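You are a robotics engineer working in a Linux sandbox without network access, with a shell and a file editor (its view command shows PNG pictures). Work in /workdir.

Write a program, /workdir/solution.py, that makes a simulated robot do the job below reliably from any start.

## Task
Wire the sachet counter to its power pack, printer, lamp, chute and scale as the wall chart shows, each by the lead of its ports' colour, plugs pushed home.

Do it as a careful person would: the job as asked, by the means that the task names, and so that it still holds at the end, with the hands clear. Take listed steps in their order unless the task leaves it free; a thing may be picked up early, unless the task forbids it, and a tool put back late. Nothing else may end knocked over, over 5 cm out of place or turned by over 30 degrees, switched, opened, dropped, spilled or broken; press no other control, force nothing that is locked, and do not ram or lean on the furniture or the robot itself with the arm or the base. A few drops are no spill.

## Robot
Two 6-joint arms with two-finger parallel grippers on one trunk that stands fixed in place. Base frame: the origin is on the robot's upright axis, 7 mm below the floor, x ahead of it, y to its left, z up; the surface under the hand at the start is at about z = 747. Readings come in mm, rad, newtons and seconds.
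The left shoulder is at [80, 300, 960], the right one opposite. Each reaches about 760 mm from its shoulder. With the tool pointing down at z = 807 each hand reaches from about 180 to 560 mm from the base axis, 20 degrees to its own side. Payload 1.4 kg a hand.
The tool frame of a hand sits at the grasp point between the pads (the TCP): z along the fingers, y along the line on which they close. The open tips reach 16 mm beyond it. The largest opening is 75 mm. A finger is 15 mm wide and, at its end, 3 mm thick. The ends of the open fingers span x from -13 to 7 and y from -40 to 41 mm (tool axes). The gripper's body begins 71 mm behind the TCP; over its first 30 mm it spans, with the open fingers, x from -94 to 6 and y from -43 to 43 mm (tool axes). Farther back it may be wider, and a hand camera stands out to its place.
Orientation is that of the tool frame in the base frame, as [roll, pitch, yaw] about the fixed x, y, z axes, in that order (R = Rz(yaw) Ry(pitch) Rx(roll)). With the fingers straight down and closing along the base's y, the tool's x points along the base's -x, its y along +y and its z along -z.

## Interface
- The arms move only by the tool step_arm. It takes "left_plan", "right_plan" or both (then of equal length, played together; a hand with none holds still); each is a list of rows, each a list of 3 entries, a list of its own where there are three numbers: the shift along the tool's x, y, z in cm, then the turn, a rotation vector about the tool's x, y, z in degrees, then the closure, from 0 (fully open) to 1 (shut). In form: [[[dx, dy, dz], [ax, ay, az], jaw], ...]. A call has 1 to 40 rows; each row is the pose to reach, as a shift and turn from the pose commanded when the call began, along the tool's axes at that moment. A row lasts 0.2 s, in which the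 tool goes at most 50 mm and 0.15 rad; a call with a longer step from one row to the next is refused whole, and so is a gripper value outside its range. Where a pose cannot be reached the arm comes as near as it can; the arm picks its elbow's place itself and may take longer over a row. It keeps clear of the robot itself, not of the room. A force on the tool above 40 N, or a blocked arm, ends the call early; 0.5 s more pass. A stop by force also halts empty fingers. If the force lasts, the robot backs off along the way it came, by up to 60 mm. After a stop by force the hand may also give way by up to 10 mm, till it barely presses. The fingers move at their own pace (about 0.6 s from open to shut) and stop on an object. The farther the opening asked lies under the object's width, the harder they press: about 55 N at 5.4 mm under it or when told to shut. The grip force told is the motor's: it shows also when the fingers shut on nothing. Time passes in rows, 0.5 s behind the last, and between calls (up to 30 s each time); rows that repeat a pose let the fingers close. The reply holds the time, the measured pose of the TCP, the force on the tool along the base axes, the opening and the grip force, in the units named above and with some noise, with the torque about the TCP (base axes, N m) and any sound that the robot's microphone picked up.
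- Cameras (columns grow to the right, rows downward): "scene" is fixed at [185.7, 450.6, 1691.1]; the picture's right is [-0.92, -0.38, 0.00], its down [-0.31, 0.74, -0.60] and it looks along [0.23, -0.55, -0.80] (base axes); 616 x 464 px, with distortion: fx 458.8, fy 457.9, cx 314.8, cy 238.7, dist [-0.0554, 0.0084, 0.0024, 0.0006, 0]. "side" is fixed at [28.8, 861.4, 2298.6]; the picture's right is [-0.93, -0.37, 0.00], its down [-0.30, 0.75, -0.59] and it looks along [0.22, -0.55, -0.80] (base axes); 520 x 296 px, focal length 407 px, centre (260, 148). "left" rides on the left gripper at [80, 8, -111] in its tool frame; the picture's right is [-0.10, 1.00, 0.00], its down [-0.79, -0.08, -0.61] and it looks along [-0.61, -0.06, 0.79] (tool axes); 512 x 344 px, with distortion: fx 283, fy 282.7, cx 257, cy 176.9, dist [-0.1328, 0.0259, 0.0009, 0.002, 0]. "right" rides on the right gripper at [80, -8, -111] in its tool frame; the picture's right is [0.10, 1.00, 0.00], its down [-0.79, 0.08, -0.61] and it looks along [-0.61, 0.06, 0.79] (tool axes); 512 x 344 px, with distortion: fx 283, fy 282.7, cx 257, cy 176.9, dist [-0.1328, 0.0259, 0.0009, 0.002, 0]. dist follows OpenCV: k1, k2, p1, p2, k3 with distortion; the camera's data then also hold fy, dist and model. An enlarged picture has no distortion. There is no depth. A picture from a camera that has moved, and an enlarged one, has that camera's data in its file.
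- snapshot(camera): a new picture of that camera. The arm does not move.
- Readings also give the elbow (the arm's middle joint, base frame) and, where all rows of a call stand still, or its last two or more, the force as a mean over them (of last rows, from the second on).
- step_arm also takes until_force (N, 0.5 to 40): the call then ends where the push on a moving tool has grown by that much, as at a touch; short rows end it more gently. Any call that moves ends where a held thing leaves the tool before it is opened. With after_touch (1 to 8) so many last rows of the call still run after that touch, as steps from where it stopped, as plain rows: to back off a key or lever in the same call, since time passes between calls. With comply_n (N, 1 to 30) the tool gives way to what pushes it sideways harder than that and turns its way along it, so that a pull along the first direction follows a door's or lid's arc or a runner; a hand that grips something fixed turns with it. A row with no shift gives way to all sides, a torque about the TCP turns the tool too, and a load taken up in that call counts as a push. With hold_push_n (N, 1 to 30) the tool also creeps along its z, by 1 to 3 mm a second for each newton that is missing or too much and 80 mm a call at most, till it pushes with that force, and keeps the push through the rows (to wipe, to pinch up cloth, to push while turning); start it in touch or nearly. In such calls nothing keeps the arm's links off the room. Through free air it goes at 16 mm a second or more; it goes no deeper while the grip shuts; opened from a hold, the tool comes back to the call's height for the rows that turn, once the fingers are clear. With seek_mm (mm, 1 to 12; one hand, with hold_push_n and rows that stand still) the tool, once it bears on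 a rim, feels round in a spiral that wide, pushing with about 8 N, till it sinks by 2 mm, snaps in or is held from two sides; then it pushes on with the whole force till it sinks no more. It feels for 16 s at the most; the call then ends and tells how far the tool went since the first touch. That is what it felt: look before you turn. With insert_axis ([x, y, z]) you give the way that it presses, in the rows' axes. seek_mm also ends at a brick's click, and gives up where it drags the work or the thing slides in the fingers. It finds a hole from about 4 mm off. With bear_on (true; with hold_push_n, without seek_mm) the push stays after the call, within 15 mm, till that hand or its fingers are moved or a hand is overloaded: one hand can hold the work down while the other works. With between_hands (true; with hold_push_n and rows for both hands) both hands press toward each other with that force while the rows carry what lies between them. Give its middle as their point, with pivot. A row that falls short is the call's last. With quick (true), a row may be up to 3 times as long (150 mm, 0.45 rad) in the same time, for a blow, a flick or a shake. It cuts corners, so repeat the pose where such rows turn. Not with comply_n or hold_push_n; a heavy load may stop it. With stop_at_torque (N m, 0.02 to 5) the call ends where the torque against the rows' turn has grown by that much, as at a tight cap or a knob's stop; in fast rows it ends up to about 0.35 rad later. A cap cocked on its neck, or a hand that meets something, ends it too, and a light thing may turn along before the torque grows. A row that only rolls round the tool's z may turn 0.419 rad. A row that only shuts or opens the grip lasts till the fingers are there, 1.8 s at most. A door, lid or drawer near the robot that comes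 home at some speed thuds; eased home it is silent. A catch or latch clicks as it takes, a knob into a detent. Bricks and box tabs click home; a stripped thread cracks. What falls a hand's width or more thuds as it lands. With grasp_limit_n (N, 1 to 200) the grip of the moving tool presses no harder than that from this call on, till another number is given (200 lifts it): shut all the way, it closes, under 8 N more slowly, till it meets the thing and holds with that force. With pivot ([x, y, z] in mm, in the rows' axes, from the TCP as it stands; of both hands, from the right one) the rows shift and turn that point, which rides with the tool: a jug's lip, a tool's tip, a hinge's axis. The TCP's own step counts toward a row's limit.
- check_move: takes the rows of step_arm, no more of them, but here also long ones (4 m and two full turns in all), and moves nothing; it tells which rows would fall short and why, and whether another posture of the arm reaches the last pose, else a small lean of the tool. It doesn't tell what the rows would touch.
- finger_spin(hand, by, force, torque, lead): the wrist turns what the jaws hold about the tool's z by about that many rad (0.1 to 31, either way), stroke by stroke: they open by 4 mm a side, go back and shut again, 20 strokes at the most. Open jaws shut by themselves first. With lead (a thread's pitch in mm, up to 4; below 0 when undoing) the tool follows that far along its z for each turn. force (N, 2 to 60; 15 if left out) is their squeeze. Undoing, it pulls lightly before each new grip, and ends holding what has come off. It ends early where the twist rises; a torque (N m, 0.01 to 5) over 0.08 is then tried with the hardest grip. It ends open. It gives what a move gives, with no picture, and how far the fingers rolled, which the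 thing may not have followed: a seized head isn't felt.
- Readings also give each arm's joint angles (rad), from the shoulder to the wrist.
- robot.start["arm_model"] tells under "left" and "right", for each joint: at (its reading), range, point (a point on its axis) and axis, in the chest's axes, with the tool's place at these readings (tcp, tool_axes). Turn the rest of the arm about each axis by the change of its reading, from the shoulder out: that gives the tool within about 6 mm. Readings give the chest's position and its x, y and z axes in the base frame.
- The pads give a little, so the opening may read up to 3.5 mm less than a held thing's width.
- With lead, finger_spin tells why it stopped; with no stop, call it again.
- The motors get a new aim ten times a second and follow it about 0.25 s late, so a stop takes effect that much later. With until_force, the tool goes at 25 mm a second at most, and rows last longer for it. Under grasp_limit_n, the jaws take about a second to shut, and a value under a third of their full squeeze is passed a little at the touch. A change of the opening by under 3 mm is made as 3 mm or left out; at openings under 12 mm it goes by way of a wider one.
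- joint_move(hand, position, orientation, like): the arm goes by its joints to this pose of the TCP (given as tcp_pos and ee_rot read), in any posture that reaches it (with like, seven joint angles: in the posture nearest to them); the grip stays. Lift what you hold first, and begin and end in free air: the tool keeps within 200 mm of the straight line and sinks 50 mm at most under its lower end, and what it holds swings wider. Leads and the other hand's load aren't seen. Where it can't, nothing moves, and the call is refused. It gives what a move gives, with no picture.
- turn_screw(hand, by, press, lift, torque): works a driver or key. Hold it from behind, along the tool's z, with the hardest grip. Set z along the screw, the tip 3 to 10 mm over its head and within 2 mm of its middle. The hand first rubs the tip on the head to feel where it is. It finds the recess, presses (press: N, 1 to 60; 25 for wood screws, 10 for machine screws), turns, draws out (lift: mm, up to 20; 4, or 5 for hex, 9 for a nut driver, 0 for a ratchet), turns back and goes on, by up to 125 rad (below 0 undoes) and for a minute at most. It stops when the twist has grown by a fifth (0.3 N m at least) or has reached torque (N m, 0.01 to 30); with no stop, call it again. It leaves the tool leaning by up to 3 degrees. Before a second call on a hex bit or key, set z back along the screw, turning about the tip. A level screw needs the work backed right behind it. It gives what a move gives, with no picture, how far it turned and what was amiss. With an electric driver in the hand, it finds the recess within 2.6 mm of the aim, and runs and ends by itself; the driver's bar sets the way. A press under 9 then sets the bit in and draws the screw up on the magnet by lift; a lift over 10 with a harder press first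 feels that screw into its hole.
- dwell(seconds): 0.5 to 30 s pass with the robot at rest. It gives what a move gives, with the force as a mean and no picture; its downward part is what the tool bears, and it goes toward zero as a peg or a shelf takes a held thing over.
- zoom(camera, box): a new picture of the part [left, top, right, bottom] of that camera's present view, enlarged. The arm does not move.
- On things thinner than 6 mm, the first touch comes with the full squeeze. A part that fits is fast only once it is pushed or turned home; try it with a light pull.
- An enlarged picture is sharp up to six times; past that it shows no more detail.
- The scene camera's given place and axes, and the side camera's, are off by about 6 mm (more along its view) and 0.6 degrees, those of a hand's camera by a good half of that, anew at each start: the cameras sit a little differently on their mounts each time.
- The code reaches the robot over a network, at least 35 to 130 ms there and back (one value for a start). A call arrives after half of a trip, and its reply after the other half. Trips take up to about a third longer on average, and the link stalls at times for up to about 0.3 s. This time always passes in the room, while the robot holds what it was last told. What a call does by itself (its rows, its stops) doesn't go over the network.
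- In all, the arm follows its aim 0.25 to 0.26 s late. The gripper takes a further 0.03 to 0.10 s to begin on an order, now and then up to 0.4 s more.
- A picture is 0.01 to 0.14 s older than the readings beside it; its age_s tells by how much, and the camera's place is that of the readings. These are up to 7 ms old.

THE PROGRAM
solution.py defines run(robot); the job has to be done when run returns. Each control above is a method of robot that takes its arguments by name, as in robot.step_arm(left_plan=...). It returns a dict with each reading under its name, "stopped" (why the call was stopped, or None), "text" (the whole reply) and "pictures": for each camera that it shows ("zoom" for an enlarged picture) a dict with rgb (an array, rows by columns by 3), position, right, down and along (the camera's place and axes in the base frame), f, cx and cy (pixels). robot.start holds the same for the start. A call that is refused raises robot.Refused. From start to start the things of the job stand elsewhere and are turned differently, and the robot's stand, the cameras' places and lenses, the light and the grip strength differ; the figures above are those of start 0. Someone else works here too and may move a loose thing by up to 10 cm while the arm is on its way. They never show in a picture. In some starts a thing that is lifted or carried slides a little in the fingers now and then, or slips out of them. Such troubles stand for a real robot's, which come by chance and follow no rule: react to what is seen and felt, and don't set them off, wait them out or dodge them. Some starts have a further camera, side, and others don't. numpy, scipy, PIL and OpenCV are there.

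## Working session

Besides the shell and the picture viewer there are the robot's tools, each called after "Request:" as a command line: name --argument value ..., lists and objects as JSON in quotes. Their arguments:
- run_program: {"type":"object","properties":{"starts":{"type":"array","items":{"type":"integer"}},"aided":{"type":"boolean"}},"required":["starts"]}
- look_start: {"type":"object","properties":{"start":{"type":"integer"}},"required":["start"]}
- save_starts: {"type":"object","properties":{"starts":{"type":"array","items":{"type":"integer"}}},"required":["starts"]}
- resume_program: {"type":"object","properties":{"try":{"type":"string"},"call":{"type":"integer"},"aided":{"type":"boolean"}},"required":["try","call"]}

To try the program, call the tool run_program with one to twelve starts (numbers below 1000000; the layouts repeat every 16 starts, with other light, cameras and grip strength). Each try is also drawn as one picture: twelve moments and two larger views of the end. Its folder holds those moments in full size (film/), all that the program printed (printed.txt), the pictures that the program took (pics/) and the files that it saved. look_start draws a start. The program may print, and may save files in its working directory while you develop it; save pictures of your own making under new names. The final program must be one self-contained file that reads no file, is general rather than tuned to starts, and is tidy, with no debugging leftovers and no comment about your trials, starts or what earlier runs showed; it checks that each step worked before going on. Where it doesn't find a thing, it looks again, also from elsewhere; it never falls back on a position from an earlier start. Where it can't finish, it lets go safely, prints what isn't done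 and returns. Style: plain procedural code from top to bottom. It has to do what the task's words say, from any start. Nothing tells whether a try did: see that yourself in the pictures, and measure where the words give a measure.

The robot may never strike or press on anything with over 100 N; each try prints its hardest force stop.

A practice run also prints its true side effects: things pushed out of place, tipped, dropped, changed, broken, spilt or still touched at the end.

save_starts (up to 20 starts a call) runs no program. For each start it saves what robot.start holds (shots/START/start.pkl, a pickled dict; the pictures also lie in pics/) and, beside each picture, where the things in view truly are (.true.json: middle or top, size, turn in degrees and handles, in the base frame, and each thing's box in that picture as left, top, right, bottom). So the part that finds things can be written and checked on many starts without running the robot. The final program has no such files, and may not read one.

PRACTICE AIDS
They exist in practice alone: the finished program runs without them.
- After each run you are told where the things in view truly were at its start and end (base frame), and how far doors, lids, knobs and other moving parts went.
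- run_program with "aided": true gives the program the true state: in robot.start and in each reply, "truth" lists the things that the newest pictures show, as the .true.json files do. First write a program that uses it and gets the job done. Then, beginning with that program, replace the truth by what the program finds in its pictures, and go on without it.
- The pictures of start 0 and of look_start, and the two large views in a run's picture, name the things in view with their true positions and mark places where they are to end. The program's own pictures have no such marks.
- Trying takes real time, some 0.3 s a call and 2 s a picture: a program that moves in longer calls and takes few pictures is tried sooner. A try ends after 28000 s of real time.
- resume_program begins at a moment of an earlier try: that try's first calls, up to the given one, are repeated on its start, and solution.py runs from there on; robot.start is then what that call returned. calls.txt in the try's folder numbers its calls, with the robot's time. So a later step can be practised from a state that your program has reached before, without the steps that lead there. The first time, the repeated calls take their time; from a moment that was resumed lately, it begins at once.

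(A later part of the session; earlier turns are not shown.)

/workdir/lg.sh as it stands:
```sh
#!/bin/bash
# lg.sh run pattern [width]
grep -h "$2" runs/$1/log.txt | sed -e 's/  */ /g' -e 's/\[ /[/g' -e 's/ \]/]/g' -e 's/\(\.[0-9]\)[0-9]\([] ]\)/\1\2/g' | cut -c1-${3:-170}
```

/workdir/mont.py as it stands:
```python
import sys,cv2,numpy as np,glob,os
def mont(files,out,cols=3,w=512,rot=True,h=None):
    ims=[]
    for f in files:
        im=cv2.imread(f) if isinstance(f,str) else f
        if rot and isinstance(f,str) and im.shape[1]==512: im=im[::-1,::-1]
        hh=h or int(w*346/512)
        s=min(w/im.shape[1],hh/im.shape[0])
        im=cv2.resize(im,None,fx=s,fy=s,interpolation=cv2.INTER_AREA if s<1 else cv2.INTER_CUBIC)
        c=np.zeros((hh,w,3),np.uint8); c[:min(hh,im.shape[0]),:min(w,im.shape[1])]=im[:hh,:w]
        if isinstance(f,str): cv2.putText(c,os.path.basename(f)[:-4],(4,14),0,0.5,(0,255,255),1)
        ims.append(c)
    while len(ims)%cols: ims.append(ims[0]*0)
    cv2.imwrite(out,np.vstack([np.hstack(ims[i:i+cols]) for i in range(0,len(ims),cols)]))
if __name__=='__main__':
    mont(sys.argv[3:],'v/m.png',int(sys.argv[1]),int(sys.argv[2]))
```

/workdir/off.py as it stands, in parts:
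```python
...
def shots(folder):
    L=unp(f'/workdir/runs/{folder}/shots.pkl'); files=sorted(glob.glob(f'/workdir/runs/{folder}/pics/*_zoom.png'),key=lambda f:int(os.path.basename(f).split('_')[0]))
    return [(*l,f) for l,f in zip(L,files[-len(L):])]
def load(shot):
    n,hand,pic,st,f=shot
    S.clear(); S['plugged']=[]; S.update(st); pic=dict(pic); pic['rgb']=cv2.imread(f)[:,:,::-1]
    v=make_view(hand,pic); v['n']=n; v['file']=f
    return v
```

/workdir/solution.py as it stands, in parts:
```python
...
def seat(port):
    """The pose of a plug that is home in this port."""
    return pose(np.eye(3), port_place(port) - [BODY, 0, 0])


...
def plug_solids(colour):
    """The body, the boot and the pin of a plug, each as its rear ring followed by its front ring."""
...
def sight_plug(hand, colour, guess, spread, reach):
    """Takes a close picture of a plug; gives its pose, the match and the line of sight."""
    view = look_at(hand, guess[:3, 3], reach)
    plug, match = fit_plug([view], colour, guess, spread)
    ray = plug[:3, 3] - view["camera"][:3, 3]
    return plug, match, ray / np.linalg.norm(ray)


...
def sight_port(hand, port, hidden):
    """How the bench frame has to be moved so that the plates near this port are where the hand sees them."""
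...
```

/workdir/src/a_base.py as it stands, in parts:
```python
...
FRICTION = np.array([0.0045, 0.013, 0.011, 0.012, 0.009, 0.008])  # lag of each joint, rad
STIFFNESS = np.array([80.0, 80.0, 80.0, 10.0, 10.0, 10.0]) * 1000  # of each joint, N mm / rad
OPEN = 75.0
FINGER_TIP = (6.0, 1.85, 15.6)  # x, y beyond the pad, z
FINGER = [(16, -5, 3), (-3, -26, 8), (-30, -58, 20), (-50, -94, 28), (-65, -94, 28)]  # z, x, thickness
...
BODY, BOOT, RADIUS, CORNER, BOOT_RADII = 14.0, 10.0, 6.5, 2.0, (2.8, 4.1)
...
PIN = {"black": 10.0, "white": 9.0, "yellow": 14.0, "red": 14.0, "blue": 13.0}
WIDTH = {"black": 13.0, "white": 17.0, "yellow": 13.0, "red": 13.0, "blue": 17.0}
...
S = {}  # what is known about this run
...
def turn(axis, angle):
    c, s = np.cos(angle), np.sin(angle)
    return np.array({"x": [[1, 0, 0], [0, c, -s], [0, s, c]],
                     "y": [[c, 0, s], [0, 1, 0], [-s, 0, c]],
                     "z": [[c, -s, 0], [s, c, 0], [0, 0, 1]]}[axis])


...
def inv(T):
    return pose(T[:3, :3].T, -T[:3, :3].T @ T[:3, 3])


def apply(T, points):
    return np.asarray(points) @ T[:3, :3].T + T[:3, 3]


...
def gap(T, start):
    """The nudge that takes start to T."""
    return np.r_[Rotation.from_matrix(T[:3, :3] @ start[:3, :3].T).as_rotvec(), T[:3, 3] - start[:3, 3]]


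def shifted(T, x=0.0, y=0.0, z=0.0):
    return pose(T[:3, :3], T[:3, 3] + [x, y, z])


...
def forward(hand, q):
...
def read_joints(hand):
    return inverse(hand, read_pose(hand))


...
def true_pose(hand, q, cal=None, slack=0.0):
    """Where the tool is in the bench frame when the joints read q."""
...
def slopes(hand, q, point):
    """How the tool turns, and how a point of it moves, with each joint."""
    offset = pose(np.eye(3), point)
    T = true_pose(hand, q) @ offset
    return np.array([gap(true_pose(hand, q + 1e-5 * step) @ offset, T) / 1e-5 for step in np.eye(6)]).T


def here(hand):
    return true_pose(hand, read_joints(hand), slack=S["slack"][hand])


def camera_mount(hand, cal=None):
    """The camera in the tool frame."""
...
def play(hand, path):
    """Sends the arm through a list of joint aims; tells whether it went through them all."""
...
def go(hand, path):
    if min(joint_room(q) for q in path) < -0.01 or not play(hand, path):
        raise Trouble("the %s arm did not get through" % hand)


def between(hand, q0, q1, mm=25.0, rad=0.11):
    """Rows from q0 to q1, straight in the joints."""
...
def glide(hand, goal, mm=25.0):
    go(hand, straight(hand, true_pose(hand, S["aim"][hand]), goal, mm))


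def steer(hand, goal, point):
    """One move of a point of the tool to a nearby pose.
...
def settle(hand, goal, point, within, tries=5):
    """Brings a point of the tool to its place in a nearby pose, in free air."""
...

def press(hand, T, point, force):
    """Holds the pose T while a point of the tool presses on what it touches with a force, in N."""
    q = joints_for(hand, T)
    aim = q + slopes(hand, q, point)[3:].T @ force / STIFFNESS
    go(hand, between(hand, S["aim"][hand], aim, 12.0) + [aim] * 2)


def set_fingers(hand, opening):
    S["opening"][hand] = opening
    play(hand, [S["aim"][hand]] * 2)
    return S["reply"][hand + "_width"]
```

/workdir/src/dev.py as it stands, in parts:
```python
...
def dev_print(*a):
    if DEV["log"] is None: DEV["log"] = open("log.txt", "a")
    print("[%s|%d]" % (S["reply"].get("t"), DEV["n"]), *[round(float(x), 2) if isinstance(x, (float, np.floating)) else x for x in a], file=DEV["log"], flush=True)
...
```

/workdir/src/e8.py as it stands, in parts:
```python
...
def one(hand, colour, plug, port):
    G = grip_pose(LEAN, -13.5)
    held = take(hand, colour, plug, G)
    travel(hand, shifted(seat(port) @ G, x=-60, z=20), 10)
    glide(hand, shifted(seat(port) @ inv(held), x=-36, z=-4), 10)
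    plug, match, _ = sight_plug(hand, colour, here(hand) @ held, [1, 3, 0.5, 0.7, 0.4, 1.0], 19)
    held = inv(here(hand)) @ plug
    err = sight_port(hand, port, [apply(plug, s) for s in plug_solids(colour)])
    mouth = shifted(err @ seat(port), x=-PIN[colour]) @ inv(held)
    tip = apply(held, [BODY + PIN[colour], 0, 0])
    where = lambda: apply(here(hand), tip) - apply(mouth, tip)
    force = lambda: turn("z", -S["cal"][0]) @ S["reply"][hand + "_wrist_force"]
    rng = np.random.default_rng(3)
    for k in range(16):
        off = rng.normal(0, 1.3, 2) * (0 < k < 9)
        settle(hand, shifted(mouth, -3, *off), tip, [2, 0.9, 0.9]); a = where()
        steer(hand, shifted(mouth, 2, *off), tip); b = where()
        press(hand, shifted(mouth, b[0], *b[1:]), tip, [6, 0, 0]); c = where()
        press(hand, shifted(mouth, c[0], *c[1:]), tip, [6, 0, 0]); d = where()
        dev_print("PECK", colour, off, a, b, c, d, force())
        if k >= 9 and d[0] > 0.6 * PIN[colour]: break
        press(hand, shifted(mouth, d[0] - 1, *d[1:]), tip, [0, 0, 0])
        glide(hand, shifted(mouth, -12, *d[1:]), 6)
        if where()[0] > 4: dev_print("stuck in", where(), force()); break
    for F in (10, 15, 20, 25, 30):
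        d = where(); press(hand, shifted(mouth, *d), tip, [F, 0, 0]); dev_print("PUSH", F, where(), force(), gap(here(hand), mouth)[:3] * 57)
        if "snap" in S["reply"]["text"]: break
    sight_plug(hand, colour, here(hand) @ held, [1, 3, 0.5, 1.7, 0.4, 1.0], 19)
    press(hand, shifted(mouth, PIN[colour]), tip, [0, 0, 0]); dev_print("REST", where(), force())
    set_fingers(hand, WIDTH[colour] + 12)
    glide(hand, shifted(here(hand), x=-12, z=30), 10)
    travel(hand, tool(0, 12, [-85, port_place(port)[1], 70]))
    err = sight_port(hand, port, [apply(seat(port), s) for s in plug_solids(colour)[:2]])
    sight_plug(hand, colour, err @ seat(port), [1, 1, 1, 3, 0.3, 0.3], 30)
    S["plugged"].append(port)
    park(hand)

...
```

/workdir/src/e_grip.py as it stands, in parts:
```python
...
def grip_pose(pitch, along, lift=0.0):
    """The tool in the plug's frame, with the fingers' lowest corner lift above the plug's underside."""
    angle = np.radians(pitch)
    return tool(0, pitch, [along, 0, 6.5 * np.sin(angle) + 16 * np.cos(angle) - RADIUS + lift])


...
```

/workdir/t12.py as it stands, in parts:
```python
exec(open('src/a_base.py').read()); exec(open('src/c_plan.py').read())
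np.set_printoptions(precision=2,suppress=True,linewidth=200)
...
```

```bash
cd /workdir; ls runs | tail -20; for s in 6 11 3; do echo == $s; ./lg.sh 013_start$s "PECK\|PUSH\|REST\|choose\|taken\|>>\|stuck" 190; tail -3 runs/013_start$s/printed.txt; done
```

```text
007_start0
007_start27
007_start44
007_start5
007_start61
007_start7
008_start0
008_start10
008_start5
009_start0
009_start10
009_start14
009_start5
010_start10
011_start10
012_start10
013_start0
013_start11
013_start3
013_start6
== 6
[93.8|100] choose right white [-99. -210. -33.5] 1 3
[110.5|114] taken 16.0 2.58
[123.5|127] PECK white [0. -0.] [-1.0 0.4 1.0] [0.1 2.7 0.4] [2.7 -0. 2.9] [2.7 -0.1 3.0] [-7.0 -2.2 -1.9]
[133.1|136] PECK white [0.5 -0.7] [-3.5 0.2 -0.5] [-0.5 -1.3 -4.4] [2.2 -4.5 -0.5] [2.5 -4.9 -0.3] [-7.2 -0.9 0.1]
[141.5|143] PECK white [-0.5 -0.2] [-4.4 -0.8 -0.0] [0.1 -0.9 -1.4] [4.1 -1.9 0.7] [4.5 -2.2 0.9] [-5.9 -2. -2.]
[151.1|152] PECK white [-2.6 -0.3] [-2.8 -3.2 -0.4] [0.3 -0.4 -0.1] [3.0 -2.3 0.9] [3.1 -2.6 0.9] [-7.1 -1.8 0.2]
[161.5|162] PECK white [-1.1 4.3] [-2.9 -0.8 4.5] [0.9 1.0 6.4] [3.1 -2.5 7.6] [3.2 -2.9 7.8] [-4.8 0.5 -0.2]
[170.5|170] PECK white [0.2 -0.4] [-2.2 0.0 0.0] [-0.1 -1.3 -0.1] [2.3 -3.7 2.1] [2.5 -4.0 2.3] [-5.8 0.0 0.1]
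[180.1|179] PECK white [-0.3 -0.8] [-2.3 0.1 -0.3] [-0.8 3.1 -0.0] [2.3 0.2 3.1] [2.3 -0.1 3.2] [-5.9 -2.3 -1.8]
[190.5|189] PECK white [-1.3 -0.5] [-2.2 -2.6 -0.4] [1.5 0.4 0.3] [4.6 -1.8 1.3] [4.7 -2.3 1.2] [-5.6 -1.6 -1.4]
[201.1|199] PECK white [0.6 -0.3] [-0.8 2.1 3.9] [0.6 0.5 -0.4] [4.1 -1.3 1.1] [4.4 -1.6 1.1] [-7.8 -1.4 -2.6]
[211.4|209] PECK white [0. -0.] [-3.9 -0.2 -3.4] [0.8 2.0 0.1] [3.6 -0.7 2.3] [3.8 -1.2 2.1] [-6.0 -1.5 -1.6]
[221.9|219] PECK white [0. 0.] [-4.6 0.7 -0.3] [0.7 3.3 1.7] [3.6 -0.9 4.3] [3.7 -1.0 4.3] [-5.7 1.1 0.5]
[232.3|229] PECK white [0. -0.] [-2.4 -0.0 0.3] [1.4 0.6 0.4] [4.4 -1.5 2.1] [4.6 -1.9 2.0] [-6.6 -1.7 -0.9]
[242.8|239] PECK white [-0. 0.] [-3.3 -0.8 -1.1] [1.1 1.3 1.2] [4.3 -1.1 2.1] [4.6 -1.5 2.1] [-6.8 -2.0 -1.1]
[251.0|246] PECK white [0. -0.] [-3.1 -0.6 0.5] [0.1 -0.8 -2.0] [2.9 -4.7 1.2] [3.1 -5.0 1.5] [-7.5 -1.4 -0.2]
[260.9|255] PECK white [-0. 0.] [-4.3 -0.6 -0.0] [0.8 -0.4 0.5] [3.5 -2.1 2.3] [4.1 -2.4 2.1] [-6.1 -0.9 -1.4]
[271.5|265] PECK white [-0. -0.] [-2.3 0.8 0.6] [1.2 -0.1 1.0] [4.0 -2.4 2.2] [4.1 -2.7 2.0] [-5.6 -2.3 -1.]
[276.6|268] PUSH 10 [2.9 -7.3 -1.2] [-9.2 -0.0 1.4] [0.8 -3.0 -1.1]
[278.5|269] PUSH 15 [5.2 -9.9 0.1] [-15.1 -2.8 -1.6] [-0.0 -0.8 -0.7]
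[280.3|270] PUSH 20 [7.0 -11.6 1.3] [-20.1 -0.9 -0.7] [-0. -1.0 -0.8]
[282.0|271] PUSH 25 [8.5 -13.2 2.6] [-26.1 -2.3 -0.4] [0.0 -1.2 -0.9]
[284.3|272] >> ['stopped in row 6 (right hand): the arm was blocked; the commanded pose is now the measured one']
  File "solution.py", line 229, in go
    raise Trouble("the %s arm did not get through" % hand)
<run_path>.Trouble: the right arm did not get through
== 11
[98.5|100] choose left black [-157. 269. -33.5] 5 5
[113.0|113] taken 11.9 0.07
[125.4|123] PECK black [0. -0.] [-4.8 -0.1 -0.2] [1.0 0.0 -0.5] [4.0 -0.0 1.8] [4.0 -0.0 1.8] [-4.5 0.5 -2.1]
[135.9|132] PECK black [0.5 -0.7] [-3.5 0.3 -1.5] [1.8 0.6 -0.7] [4.7 0.6 1.4] [4.9 0.7 1.4] [-5.1 0.7 -1.7]
[144.1|138] PECK black [-0.5 -0.2] [-1.9 -0.0 0.0] [1.4 -0.0 -0.5] [4.1 -0.2 1.6] [4.1 -0.3 1.7] [-4.1 0.4 -2.5]
[155.5|148] PECK black [-2.6 -0.3] [-1.1 -2.2 0.2] [0.8 -2.3 -1.2] [4.2 -0.5 1.0] [4.0 -0.4 1.4] [-5.6 -0.6 -2.4]
[166.9|158] PECK black [-1.1 4.3] [-0.2 -0.6 4.7] [0.0 -0.9 4.9] [2.2 -1.4 6.8] [2.4 -1.2 6.8] [-5.2 0.1 -1.2]
[178.2|168] PECK black [0.2 -0.4] [-3.7 -0.4 -0.4] [-0.0 0.1 -1.4] [4.0 -0.3 1.5] [4.0 -0.4 1.9] [-6.4 0.8 -3.]
[187.1|175] PECK black [-0.3 -0.8] [-2.0 -0.1 -0.8] [-1.2 -0.1 -3.9] [5.1 0.2 0.7] [5.4 -0.0 1.] [-4.6 0.1 -1.8]
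[195.2|181] PECK black [-1.3 -0.5] [-4.9 -1.6 -0.3] [0.4 -1.5 -0.4] [3.7 -1.4 1.8] [3.8 -1.3 1.8] [-4.2 1.0 -1.5]
[205.0|189] PECK black [0.6 -0.3] [-4.5 0.5 -0.3] [-0.3 0.0 -1.5] [4.2 0.4 2.1] [4.4 0.3 2.1] [-4.9 0.3 -2.]
[213.0|195] PECK black [0. -0.] [-2.9 0.0 0.4] [0.0 0.3 -1.9] [4.4 0.6 1.6] [4.5 0.3 1.6] [-4.9 0.5 -1.9]
[221.1|201] PECK black [0. 0.] [-2.9 0.2 0.3] [0.5 0.2 0.3] [3.8 0.2 2.4] [3.9 0.5 2.4] [-5.5 0.6 -2.5]
[232.7|211] PECK black [0. -0.] [-4.6 -0.7 0.5] [2.5 0.8 -0.8] [4.8 0.4 1.3] [4.8 0.3 1.3] [-3.9 -0.6 -1.9]
[240.7|217] PECK black [-0. 0.] [-3.5 0.0 -0.6] [0.7 0.1 -1.2] [4.5 0.2 1.8] [4.5 0.2 1.7] [-5.3 -0.2 -2.2]
[250.7|225] PECK black [0. -0.] [-2.5 0.3 -0.6] [1. -0.3 -0.7] [4.3 0.2 1.7] [4.5 0.3 1.8] [-6. -0.0 -1.9]
[262.0|235] PECK black [-0. 0.] [-2.6 0.0 -1.4] [1.2 0.3 1.6] [3.1 -0.1 3.1] [3.2 -0.1 3.1] [-6.1 -0.9 -1.1]
[270.9|242] PECK black [-0. -0.] [-3.8 0.3 0.5] [1.4 0.6 -0.0] [3.8 0.6 1.9] [4.0 0.5 2.1] [-4.8 0.5 -1.6]
[276.5|245] PUSH 10 [3.1 -0.0 12.0] [-5.1 0.0 -0.7] [0.0 -3.9 -0.]
[278.7|246] PUSH 15 [4.7 -0.0 12.9] [-15.0 -1.2 -0.4] [0.0 -1.2 -0.0]
[280.5|247] PUSH 20 [6.4 -0.3 14.3] [-17.4 0.1 -2.7] [-0.0 -1.4 -0.1]
[282.8|248] >> ['stopped in row 6 (left hand): the arm was blocked; the commanded pose is now the measured one']
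  File "solution.py", line 229, in go
    raise Trouble("the %s arm did not get through" % hand)
<run_path>.Trouble: the left arm did not get through
== 3
[90.7|100] choose right blue [-177. 147. -33.5] 4 5
[111.9|116] taken 16.0 2.68
[125.8|128] PECK blue [0. -0.] [-2.2 -0.5 0.] [1.6 0.3 1.3] [5.5 -0.9 1.5] [5.8 -0.9 1.2] [-5.0 -0.9 -2.1]
[136.4|138] PECK blue [0.5 -0.7] [-4.0 1. -1.1] [1.6 0.7 0.4] [4.1 1.1 1.2] [4.8 0.7 1.3] [-3.0 -0.6 -3.1]
[146.2|147] PECK blue [-0.5 -0.2] [-3.8 -0.4 -0.8] [1.0 -0.5 -0.4] [5.2 0.3 1.4] [5.4 0.2 1.3] [-4. -1.0 -2.8]
[155.8|156] PECK blue [-2.6 -0.3] [-2.9 -2.2 -0.8] [0.5 -3.6 -0.5] [2.2 -4.2 1.1] [2.3 -4.3 1.5] [-5.5 -1.2 -0.6]
[163.2|162] PECK blue [-1.1 4.3] [-3.7 -1.2 3.6] [0.5 0.6 4.8] [2.5 -1.6 6.9] [2.6 -1.5 7.0] [-6.3 0.3 0.7]
[173.7|172] PECK blue [0.2 -0.4] [-3.9 -0.9 -0.0] [0.2 -0.3 -1.0] [3.5 0.0 1.4] [3.7 0.1 1.4] [-3.9 -0.3 -3.4]
[182.8|180] PECK blue [-0.3 -0.8] [-4.1 -0.9 -1.2] [0.8 -0.9 -1.6] [4.4 0.3 1.6] [4.5 0.4 1.5] [-5.1 0.1 -3.2]
[193.3|190] PECK blue [-1.3 -0.5] [-5.5 -1.9 -2.7] [0.6 -1.6 0.1] [2.5 -3.4 2.3] [2.6 -3.5 2.4] [-6.8 0.0 0.1]
[202.5|198] PECK blue [0.6 -0.3] [-4.3 0.4 -0.3] [1.2 -0.0 -0.0] [4.0 0.2 1.5] [4.3 0.2 1.4] [-3.6 0.6 -3.7]
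[210.6|205] PECK blue [0. -0.] [-2.6 -0.3 0.3] [1.5 0.1 0.1] [3.6 0.4 1.5] [3.9 0.5 1.4] [-3.5 0.1 -2.1]
[220.3|214] PECK blue [0. 0.] [-3.0 -0.3 0.5] [0.8 0.9 1.0] [3.2 1.3 2.9] [3.4 1.2 2.8] [-3.9 1.0 -1.7]
[228.4|221] PECK blue [0. -0.] [-3.1 0.3 0.3] [1.7 0.0 0.7] [3.5 0.3 1.9] [3.8 0.2 1.8] [-1.8 -0.1 -2.5]
[238.3|230] PECK blue [-0. 0.] [-3.1 -0.7 0.3] [2.1 -0.0 1.2] [4.4 0.1 2.3] [4.5 0.1 2.2] [-2.6 -0.1 -3.1]
[246.5|237] PECK blue [0. -0.] [-4.3 0.0 -0.2] [1.3 -0.3 0.0] [4.1 0.2 2.1] [4.2 0.2 2.2] [-3.4 -0.0 -3.5]
[255.6|245] PECK blue [-0. 0.] [-3.4 0.0 0.0] [1.6 0.0 1.8] [3.4 0.3 2.2] [3.9 0.3 2.2] [-2.2 -1.2 -3.2]
[266.0|255] PECK blue [-0. -0.] [-4.1 -0.7 0.0] [0.8 -0.3 -0.1] [4.1 0.0 2.4] [4.2 0.0 2.4] [-3.0 0.2 -4.2]
[271.1|258] PUSH 10 [2.3 1.3 7.2] [-8.9 0.9 -0.2] [1.3 -3.0 -0.8]
[273.0|259] PUSH 15 [4.0 1.5 8.7] [-15.5 0.3 0.2] [0.2 -1.0 -0.2]
[274.8|260] PUSH 20 [5.2 1.6 9.2] [-19.9 -0.4 -2.2] [0.3 -1. -0.5]
[276.5|261] PUSH 25 [6.2 1.1 10.2] [-23.0 1.0 -0.5] [0.5 -1.2 -0.7]
[278.2|262] >> ['stopped in row 6 (right hand): the arm was blocked; the commanded pose is now the measured one']
  File "solution.py", line 229, in go
    raise Trouble("the %s arm did not get through" % hand)
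<run_path>.Trouble: the right arm did not get through
```

```bash
cd /workdir; ./lg.sh 013_start0 "PECK\|PUSH\|REST\|choose\|taken\|>>\|stuck\|fit" 190; ls runs/013_start0/dbg
```

```text
[93.9|104] choose right blue [-142. 112. -33.5] 4 4
[103.5|109] fit blue [-0.0 1.4 -1.5 -4.6 0.7 -0.0] 1.45
[106.0|112] fit blue [-0.2 -0.3 0.2 0.0 -1.2 1.3] 1.22
[113.0|119] fit blue [0.5 0.0 0.6 0.6 0.7 -0.2] 1.03
[113.0|119] taken 16.0 3.25
[119.3|123] fit blue [0.2 -1.6 0.0 0.4 0.0 1.0] 0.88
[125.2|129] PECK blue [0. -0.] [-1.7 -0.5 -0.0] [-1.4 1.2 -1.1] [3.2 0.7 2.7] [3.5 0.9 2.8] [-4.1 0.3 -1.3]
[135.3|138] PECK blue [0.5 -0.7] [-2.7 0.7 -0.4] [1.7 0.7 2.0] [2.7 1.3 2.8] [2.8 1.3 2.8] [-3.4 -0.4 -3.9]
[145.8|148] PECK blue [-0.5 -0.2] [-4.0 -1.5 -0.2] [-1.3 -2.0 -0.8] [-0.0 -2.3 0.1] [0.0 -2.4 0.4] [-5.8 -2.0 -0.4]
[153.6|155] PECK blue [-2.6 -0.3] [-3.2 -3.0 -0.9] [-1.3 -2.0 -1.6] [0.5 -3.4 0.0] [0.5 -3.4 0.1] [-5.6 -0.9 -0.2]
[160.7|161] PECK blue [-1.1 4.3] [-2.7 -0.5 3.7] [-0.3 1.2 4.3] [1.1 1.3 4.4] [1.1 1.3 4.5] [-4.6 1.6 -0.9]
[168.8|168] PECK blue [0.2 -0.4] [-2.2 0.5 0.2] [0.5 0.9 1.5] [4.4 0.4 3.6] [4.7 0.6 3.5] [-7.2 -0.8 -0.9]
[176.8|175] PECK blue [-0.3 -0.8] [-3.2 -0.8 -0.2] [-1.3 -1.8 -3.0] [-0.0 -2.2 -1.5] [-0.0 -2.5 -1.5] [-6.3 -0.5 0.3]
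[184.7|182] PECK blue [-1.3 -0.5] [-2.4 -0.7 -0.4] [-1.1 -1.1 -1.9] [-0.0 -2. -0.9] [-0.0 -2.1 -0.8] [-5.7 -0.8 -0.3]
[192.6|189] PECK blue [0.6 -0.3] [-2.9 0.8 0.1] [-1.1 0.7 -0.7] [3.0 1.0 3.4] [3.0 0.8 3.3] [-4.7 -1.3 -2.9]
[200.7|196] PECK blue [0. -0.] [-2.1 -0.1 0.0] [-1.4 -1.6 -3.1] [-0.2 -1.2 -2.3] [-0.1 -1.1 -2.3] [-6.5 -1.1 -0.4]
[207.8|202] PECK blue [0. 0.] [-3.1 -0.1 -0.5] [-0.5 0.2 0.2] [1.2 0.5 1.4] [1.2 0.6 1.4] [-6.3 -0.6 1.9]
[216.5|210] PECK blue [0. -0.] [-2.7 0.6 -0.1] [-1.4 -1.1 -1.9] [0.0 -2.0 -0.4] [0.0 -2.1 -0.4] [-6.1 0. 0.6]
[225.1|218] PECK blue [-0. 0.] [-3.2 0.2 -0.2] [-1.3 0.7 -1.5] [4.1 0.1 3.3] [4.2 0.3 3.4] [-6.1 -0.4 -1.3]
[232.7|224] PECK blue [0. -0.] [-3.7 0.3 -0.1] [0.2 0.5 0.9] [2.6 0.7 3.0] [3.4 1.2 2.9] [-2.9 -1.4 -3.7]
[242.4|233] PECK blue [-0. 0.] [-4.0 -0.1 0.4] [-0.1 1.3 0.3] [2.4 1.2 2.5] [3.0 1.3 2.5] [-3.3 -0.1 -4.4]
[249.6|239] PECK blue [-0. -0.] [-3.6 -0.5 -0.2] [-0.5 0.2 -0.2] [3.1 0.0 2.2] [3.6 0.1 2.2] [-5.2 -0.5 -1.9]
[254.7|242] PUSH 10 [0.2 0.2 6.3] [-5.3 0.6 -1.9] [0.5 -2.7 -1.0]
[256.5|243] PUSH 15 [1.8 0.2 6.9] [-18.6 -0.9 2.4] [-0.2 -1.7 -0.2]
[258.1|244] PUSH 20 [2.7 0.1 7.5] [-20.4 -0.8 -0.4] [-0.2 -1.6 -0.2]
[259.6|245] PUSH 25 [4.1 0.1 8.1] [-26.7 -0.1 0.7] [-0.4 -1.4 -0.0]
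[261.2|246] PUSH 30 [5.4 0.0 8.5] [-33.2 -0.6 1.5] [-0.2 -1.3 -0.2]
[261.2|247] fit blue [0.1 1.0 -0.0 1.0 -0.0 -0.9] 0.85
[266.0|248] REST [6.1 0.7 2.4] [-4.5 0.4 5.3]
[271.0|254] fit blue [-1.2 -1. -0.9 -3.2 0.5 0.2] 1.05
[289.9|276] choose right yellow [-215. 124. -33.5] 2 2
[299.7|281] fit yellow [0. -0.1 -0.8 -4.2 0.1 -0.] 1.62
[302.3|284] fit yellow [1.9 -0.0 -0.0 0.0 -1.4 1.8] 1.77
[309.2|291] fit yellow [0.3 -0.8 -0.6 1.2 -0.4 -0.2] 1.16
[309.2|291] taken 12.0 3.7
[316.3|296] fit yellow [-0.3 -0. 0.2 -0.1 0.3 0.0] 1.16
[322.0|302] PECK yellow [0. -0.] [-1.2 -0.1 -0.1] [-0.3 1.3 -0.0] [2.7 -0.4 1.3] [4.0 -0.3 1.5] [-3.4 -0.9 -0.9]
[332.1|312] PECK yellow [0.5 -0.7] [-2.5 0.4 -0.4] [-0.8 3.0 -1.2] [0.3 2.4 0.6] [0.3 2.3 0.5] [-4.6 -1.9 -0.1]
[339.9|319] PECK yellow [-0.5 -0.2] [-2.9 0.0 -0.6] [-0.7 -1.5 -1.6] [0.4 -1.5 -1.1] [0.4 -1.6 -1.1] [-5.9 -0.4 -0.4]
[348.4|327] PECK yellow [-2.6 -0.3] [-2.9 -2.0 -0.6] [-0.7 -3.2 -2.7] [0.4 -3.1 -1.8] [0.4 -3.1 -1.6] [-5.8 0.5 0.6]
[355.4|333] PECK yellow [-1.1 4.3] [-2.8 -0.7 3.8] [-0.5 0.4 3.0] [0.7 0.3 2.9] [0.7 0.3 2.9] [-4.8 0.2 -0.3]
[362.5|339] PECK yellow [0.2 -0.4] [-3.8 0.9 -0.8] [-0.5 -0.3 -2.4] [0.6 -0.3 -1.7] [0.6 -0.2 -1.8] [-5.1 -1.7 0.]
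[370.2|346] PECK yellow [-0.3 -0.8] [-2.2 0.0 -0.7] [-0.6 0.1 -1.5] [4.4 -0.7 1.6] [6.1 -0.7 1.5] [-3.8 -0.0 -0.5]
[378.8|354] PECK yellow [-1.3 -0.5] [-2.2 -1.2 -0.9] [-0.4 -0.3 -1.1] [3.5 -0.5 1.8] [4.9 -0.7 1.8] [-4.7 -0.8 -1.2]
[387.4|362] PECK yellow [0.6 -0.3] [-2.3 1.0 -0.3] [-0.1 0.0 -0.7] [4.8 -0.6 1.6] [7.6 -0.4 1.8] [-3.7 -0.7 -2.7]
[396.9|371] PECK yellow [0. -0.] [-3.5 -0.5 -0.1] [-0.6 2.7 -0.2] [0.5 2.4 1.5] [0.6 2.4 2.1] [-5.2 -0.9 -0.9]
[405.3|379] PECK yellow [0. 0.] [-2.5 0.1 -0.5] [-0.2 1.0 -0.0] [3.8 -0.3 1.8] [5.2 -0.6 1.8] [-3.4 -0.3 -1.1]
[413.1|386] PECK yellow [0. -0.] [-3.8 -0.3 -0.4] [-0.3 0.8 -0.4] [4.0 -0.4 1.9] [7.5 -0.3 1.9] [-3.8 -0.6 -2.3]
[421.1|393] PECK yellow [-0. 0.] [-2.4 0.6 0.2] [-0. 0.6 -0.1] [4.5 -0.3 1.7] [5.9 -0.7 1.7] [-4.3 -0.8 -2.2]
[429.0|400] PECK yellow [0. -0.] [-2.8 0.1 -0.6] [-0.7 0.3 -1.5] [3.9 -0.4 1.7] [4.9 -0.4 1.9] [-3.1 -0.7 -1.6]
[437.8|408] PECK yellow [-0. 0.] [-3.5 0.3 -0.5] [-0.1 0.3 -0.4] [4.3 -0.3 1.6] [6.7 -0.4 1.9] [-2.6 0.2 -2.4]
[444.8|414] PECK yellow [-0. -0.] [-2.5 0.2 -0.2] [0.4 0.1 0.0] [3.5 -0.2 1.7] [4.4 -0.5 2.1] [-4.0 -1.6 -0.3]
[449.5|417] PUSH 10 [1.2 -0.9 3.5] [-7.1 0.6 -2.2] [0.3 -2.7 -1.5]
[451.2|418] PUSH 15 [11.9 -1.0 3.8] [-9.6 0.8 -4.3] [1.9 -2.2 -1.4]
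[453.0|419] >> ['heard: snap']
[453.0|419] PUSH 20 [17.8 -1.2 3.9] [-17.5 -0.8 -3.1] [1.6 -1.8 -1.1]
[453.0|420] fit yellow [0.3 2.2 0.3 -0.6 0.0 -0.2] 1.37
[456.4|421] REST [13.6 -1.5 1.6] [0.1 0.2 -2.2]
[461.0|427] fit yellow [-0.1 0.8 -0.0 0.2 0.3 0.1] 1.26
[481.5|450] choose left black [-214. -158. -33.5] 0 1
[492.3|455] fit black [0.0 -2.9 -13.8 -7.8 0.1 -0.0] 1.55
[494.9|458] fit black [-1.1 1.3 0.2 -0.0 1.6 3.7] 1.33
[501.2|464] fit black [0.3 -1.5 0.0 -0.3 0.2 1.1] 1.08
[501.2|464] taken 12.0 1.71
[508.2|469] fit black [0.0 -0.1 0.2 0.0 -0.1 -0.1] 1.0
[516.4|478] PECK black [0. -0.] [-5.2 0.1 -1.3] [0.2 -1.8 -1.2] [2.5 -0.9 0.6] [2.7 -0.6 0.7] [-4.4 0.1 -1.1]
[527.3|488] PECK black [0.5 -0.7] [-1.7 -1.2 0.4] [0.3 -1.0 -3.2] [2.1 -0.9 -0.8] [2.7 -0.9 -0.2] [-5.0 0.1 -0.6]
[535.5|495] PECK black [-0.5 -0.2] [-2.3 -0.0 0.2] [0.1 -0.2 -0.5] [2.6 -0.6 1.3] [2.7 -0.5 1.3] [-5.1 -0.3 -1.4]
[545.4|504] PECK black [-2.6 -0.3] [-4.5 -2.4 -0.4] [0.5 -2.1 -0.2] [2.0 -1.2 1.0] [2.4 -0.7 1.0] [-5.3 0.6 -0.6]
[556.1|514] PECK black [-1.1 4.3] [-3.6 -2.3 3.0] [0.0 -3.3 4.0] [1.8 -2.2 5.4] [1.9 -2.0 5.4] [-5.4 0.1 -1.]
[566.1|523] PECK black [0.2 -0.4] [-3.5 0.1 -0.4] [0.6 1.0 -2.0] [4.0 0.4 0.3] [4.1 0.6 0.3] [-5.6 0.5 -1.1]
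[573.9|529] PECK black [-0.3 -0.8] [-3.3 -0.7 -0.9] [0.3 -1.8 -1.5] [2.8 -0.8 -0.0] [3. -0.5 -0.0] [-5.2 0.2 0.1]
[582.2|536] PECK black [-1.3 -0.5] [-2.4 -1.2 0.2] [0.2 -2.3 -1.3] [1.7 -2.3 -0.0] [1.8 -2.1 0.0] [-6.6 1.1 -0.1]
[591.8|544] PECK black [0.6 -0.3] [-1.8 0.5 0.3] [-0.1 -1.9 0.1] [2.4 0.5 1.8] [2.5 0.6 1.9] [-5.7 0.6 -1.6]
[600.2|551] PECK black [0. -0.] [-4.5 0.0 -0.3] [0.2 -0.5 0.5] [2.2 -0.0 2.2] [2.3 0.0 2.2] [-4.7 0.9 -1.9]
[609.4|559] PECK black [0. 0.] [-3.2 -0.8 0.0] [-0.1 -0.8 -0.1] [1.9 -1.0 1.8] [2.1 -0.8 1.8] [-5.3 0.8 -1.4]
[617.9|566] PECK black [0. -0.] [-2.9 -0.1 -0.7] [0.3 -1.4 0.2] [2.4 1.1 2.4] [2.3 1.1 2.7] [-5.9 -1.2 -2.5]
[628.8|576] PECK black [-0. 0.] [-3.8 -0.7 0.4] [0.5 0.0 -0.2] [2.6 0.0 0.8] [2.7 0.0 0.9] [-7.4 0.4 -0.9]
[638.7|585] PECK black [0. -0.] [-1.9 0.3 0.3] [0.8 -1.4 0.2] [2.3 2.0 2.1] [2.3 2.2 2.5] [-7.3 0.0 -1.9]
[649.7|595] PECK black [-0. 0.] [-3.0 0.3 0.8] [-1.0 1.9 -3.2] [3.5 1.0 -0.0] [3.5 1.0 0.0] [-5.1 0.3 -1.8]
[659.5|603] PECK black [-0. -0.] [-2.6 -0.4 -0.0] [-0.3 1.2 -3.4] [3.6 0.4 -0.2] [3.7 0.3 -0.0] [-4.3 1.1 -2.3]
[665.0|606] PUSH 10 [2.6 -0.1 3.0] [-7.0 -0.5 -1.7] [-0.8 -2.6 0.5]
[666.9|607] PUSH 15 [3.9 0.3 5.5] [-15.6 1.4 -0.6] [-0.2 -1.0 0.4]
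[668.7|608] PUSH 20 [5.2 0.6 6.4] [-17.1 0.1 -3.4] [-0.3 -1.0 0.4]
[670.5|609] PUSH 25 [6.4 1.1 7.2] [-24.0 1.6 -2.6] [-0.3 -1.4 0.5]
[671.9|610] >> ['stopped in row 5 (left hand): the arm was blocked; the commanded pose is now the measured one']
0104_map.jpg
0109_fit.jpg
0112_fit.jpg
0119_fit.jpg
0123_fit.jpg
0247_fit.jpg
0254_fit.jpg
0276_map.jpg
0281_fit.jpg
0284_fit.jpg
0291_fit.jpg
0296_fit.jpg
0420_fit.jpg
0427_fit.jpg
0450_map.jpg
0455_fit.jpg
0458_fit.jpg
0464_fit.jpg
0469_fit.jpg
```

```bash
cd /workdir; cat off.py; cat > t18.py <<'EOF'
from off import *
import pickle
def replies(folder):
    out={}
    with open("runs/%s/replies.pkl"%folder,"rb") as f:
        while True:
            try: n,aim,r=pickle.load(f)
            except EOFError: break
            out[n]=(aim,r)
    return out
rows=[];rhs=[]
for folder,hand,colour,ns in [("013_start6","right","white",range(269,273)),("013_start11","left","black",range(246,249)),("013_start3","right","blue",range(259,263)),("013_start0","right","blue",range(243,247)),("013_start0","left","black",range(607,611))]:
    R=replies(folder); sh=[s for s in shots(folder) if s[0]<ns[0]][-1]; load(sh)
    tip=apply(inv(grip_pose(42,-13.5)),[BODY+PIN[colour]+2,0,0])
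    prev=None
    for n in ns:
        aim,r=R[n]; S["reply"]=r; q=read_joints(hand); J=slopes(hand,q,tip)
        tau=(aim[hand]-q)*STIFFNESS
        g=gap(forward(hand,aim[hand]),forward(hand,q))
        print(folder,n,r["stopped"] and "BLOCK",(aim[hand]-q).round(2),np.linalg.norm(g[3:]).round(),np.degrees(np.linalg.norm(g[:3])).round(),r[hand+"_wrist_force"],(J[3:]@(J[3]/STIFFNESS)).round(1))
        p=apply(here(hand),tip)
        if prev is not None and not r["stopped"]:
            A=J[3:]*((tau-prev[0])/STIFFNESS)
            rows.append(A); rhs.append(p-prev[1])
        prev=(tau,p)
A=np.vstack(rows);b=np.concatenate(rhs)
print(np.linalg.lstsq(A,b,rcond=None)[0])
B=np.c_[A[:,:3].sum(1),A[:,3:].sum(1)]
x=np.linalg.lstsq(B,b,rcond=None)[0];print(x,(B@x-b).reshape(-1,3).round(1))
EOF
export OMP_NUM_THREADS=1 OPENBLAS_NUM_THREADS=1; python3 t18.py
```

```text
# offline helpers
import glob,pickle,sys,os
for f in sorted(glob.glob('/workdir/src/[a-g]_*.py'))+['/workdir/src/dev.py']: exec(open(f).read())
from mont import mont
QUIET=[False]
def dev_print(*a):
    if not QUIET[0]: print(*[round(float(x),2) if isinstance(x,(float,np.floating)) else x for x in a])
def dev_save(*a): pass
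def unp(path):
    L=[]
    with open(path,'rb') as f:
        try:
            while True: L.append(pickle.load(f))
        except EOFError: pass
    return L
def shots(folder):
    L=unp(f'/workdir/runs/{folder}/shots.pkl'); files=sorted(glob.glob(f'/workdir/runs/{folder}/pics/*_zoom.png'),key=lambda f:int(os.path.basename(f).split('_')[0]))
    return [(*l,f) for l,f in zip(L,files[-len(L):])]
def load(shot):
    n,hand,pic,st,f=shot
    S.clear(); S['plugged']=[]; S.update(st); pic=dict(pic); pic['rgb']=cv2.imread(f)[:,:,::-1]
    v=make_view(hand,pic); v['n']=n; v['file']=f
    return v
013_start6 269 None [-0.06 -0.02 -0.06 -0.24  0.1  -0.  ] 106.0 20.0 [-14.3, -5.7, -1.6] [ 5.7 -0.6  5. ]
013_start6 270 None [-0.08 -0.03 -0.07 -0.32  0.14 -0.01] 143.0 27.0 [-19.6, -4.8, -0.7] [ 5.7 -0.6  5. ]
013_start6 271 None [-0.1  -0.04 -0.1  -0.4   0.17 -0.01] 179.0 34.0 [-25.2, -7.3, -0.4] [ 5.7 -0.6  5. ]
013_start6 272 BLOCK [-0.12 -0.04 -0.11 -0.55  0.24 -0.02] 225.0 44.0 [-2.1, -2.8, 0.4] [ 6.1 -0.4  5. ]
013_start11 246 None [ 0.   -0.03 -0.09 -0.29 -0.01  0.  ] 128.0 24.0 [-15.0, -1.4, -0.4] [ 6.9 -0.   6.2]
013_start11 247 None [ 0.   -0.04 -0.12 -0.39 -0.    0.  ] 170.0 32.0 [-17.4, 0.0, -2.7] [6.9 0.  6.2]
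013_start11 248 BLOCK [ 0.   -0.04 -0.15 -0.59 -0.01 -0.  ] 232.0 45.0 [-1.4, 0.3, 0.6] [7.6 0.  6. ]
013_start3 259 None [-0.04 -0.03 -0.07 -0.26  0.09 -0.  ] 112.0 22.0 [-15.5, -0.9, 0.2] [6.2 0.8 5.4]
013_start3 260 None [-0.05 -0.04 -0.1  -0.35  0.12 -0.01] 150.0 29.0 [-19.8, -2.0, -2.2] [6.1 0.8 5.4]
013_start3 261 None [-0.06 -0.04 -0.13 -0.44  0.15 -0.01] 188.0 37.0 [-23.1, -0.8, -0.5] [6.1 0.8 5.4]
013_start3 262 BLOCK [-0.07 -0.05 -0.16 -0.62  0.22 -0.  ] 245.0 50.0 [-1.7, -1.4, -0.4] [6.8 1.1 5.2]
013_start0 243 None [-0.05 -0.03 -0.07 -0.21  0.12  0.  ] 95.0 20.0 [-18.5, 2.7, 2.4] [5.3 1.2 4.2]
013_start0 244 None [-0.06 -0.03 -0.09 -0.29  0.17  0.  ] 127.0 27.0 [-20.2, 3.2, -0.4] [5.3 1.2 4.3]
013_start0 245 None [-0.08 -0.04 -0.11 -0.38  0.22  0.01] 158.0 34.0 [-26.3, 5.1, 0.7] [5.3 1.2 4.3]
013_start0 246 None [-0.09 -0.05 -0.12 -0.46  0.26  0.  ] 189.0 41.0 [-32.7, 5.9, 1.5] [5.4 1.2 4.3]
013_start0 607 None [-0.03 -0.02 -0.08 -0.28  0.08 -0.01] 116.0 22.0 [-15.1, 4.5, -0.6] [ 6.5 -0.7  5.6]
013_start0 608 None [-0.04 -0.04 -0.1  -0.37  0.1  -0.01] 156.0 30.0 [-16.8, 3.5, -3.4] [ 6.5 -0.7  5.6]
013_start0 609 None [-0.05 -0.04 -0.13 -0.46  0.13 -0.01] 195.0 38.0 [-23.3, 6.3, -2.6] [ 6.4 -0.7  5.6]
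013_start0 610 BLOCK [-0.07 -0.04 -0.16 -0.66  0.19 -0.01] 256.0 52.0 [-3.5, 2.7, -0.4] [ 7.3 -0.9  5.3]
[ 0.17  0.06  0.04  0.03 -0.01 -0.88]
[ 0.13 -0.02] [[-0.6  0.4 -0.1]
 [-0.   0.5  0.1]
 [-0.6  0.3 -0.1]
 [-0.1 -0.2  0.7]
 [ 0.3  0.5  0.3]
 [-0.1  0.2  0.1]
 [-0.7  0.   0.1]
 [-0.6  0.   0.3]
 [-0.2 -0.3  0.6]
 [ 0.1 -0.3  0.6]]
```

```bash
cd /workdir; python3 - <<'EOF'
import re
p='src/a_base.py'; s=open(p).read()
s=s.replace('''OPEN = 75.0
''','''GIVE = np.array([0.15, 0.07, 0.07, 0.02, 0.02, 0.02])  # the share of that bending which the readings miss
OPEN = 75.0
''')
s=s.replace('''def here(hand):
    return true_pose(hand, read_joints(hand), slack=S["slack"][hand])
''','''def here(hand):
    q = read_joints(hand)
    lag = S["aim"][hand] - q
    return true_pose(hand, q - GIVE * (lag - np.clip(lag, -FRICTION, FRICTION)), slack=S["slack"][hand])
''')
s=s.replace('''    aim = q + slopes(hand, q, point)[3:].T @ force / STIFFNESS
    go(hand, between(hand, S["aim"][hand], aim, 12.0) + [aim] * 2)
''','''    aim = q + (1 + GIVE) * (slopes(hand, q, point)[3:].T @ force) / STIFFNESS
    play(hand, between(hand, S["aim"][hand], aim, 30.0) + [aim] * rows)
''').replace("def press(hand, T, point, force):","def press(hand, T, point, force, rows=2):")
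open(p,'w').write(s)
s=open('src/e8.py').read()
a=s.index('    plug, match, _ = sight_plug(hand, colour, here(hand) @ held, [1, 3, 0.5, 0.7')
b=s.index('    set_fingers(hand, WIDTH[colour] + 12)')
s=s[:a]+'''    force = lambda: turn("z", -S["cal"][0]) @ S["reply"][hand + "_wrist_force"]
    for k in range(5):
        plug, match, _ = sight_plug(hand, colour, here(hand) @ held, [1, 3, 0.5, 0.7, 0.4, 1.0], 19)
        held = inv(here(hand)) @ plug
        dev_print("HELD", gap(G @ held, np.eye(4)) * [57, 57, 57, 1, 1, 1], S["reply"][hand + "_width"])
        err = sight_port(hand, port, [apply(plug, s) for s in plug_solids(colour)])
        mouth = shifted(err @ seat(port), x=-PIN[colour]) @ inv(held)
        tip = apply(held, [BODY + PIN[colour], 0, 0])
        where = lambda: apply(here(hand), tip) - apply(mouth, tip)
        settle(hand, shifted(mouth, -3), tip, [2, 0.9, 0.9]); a = where()
        steer(hand, shifted(mouth, 2), tip); b = where()
        dev_print("PECK", colour, a, b, gap(here(hand), mouth)[:3] * 57)
        snap = False
        for F in (5, 8, 11, 14, 18, 22, 32):
            press(hand, shifted(mouth, min(where()[0] + 5, PIN[colour] + 2)), tip, [F, 0, 0], 4)
            snap = "snap" in S["reply"]["text"]
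            dev_print("PUSH", F, where(), force(), gap(here(hand), mouth)[:3] * 57)
            if snap or (F >= 18 and where()[0] < 1.5): break
        d = where()
        press(hand, shifted(mouth, *d), tip, [0, 0, 0]); dev_print("REST", where(), force())
        if snap: break
        glide(hand, shifted(mouth, -12, *d[1:]), 6); dev_print("BACK", where(), force())
'''+s[b:]
open('src/e9.py','w').write(s)
EOF
cat src/[a-e]_*.py src/dev.py src/e9.py > solution.py; python3 -c "import ast;ast.parse(open('/workdir/solution.py').read())"
```

```text
(no output)
```

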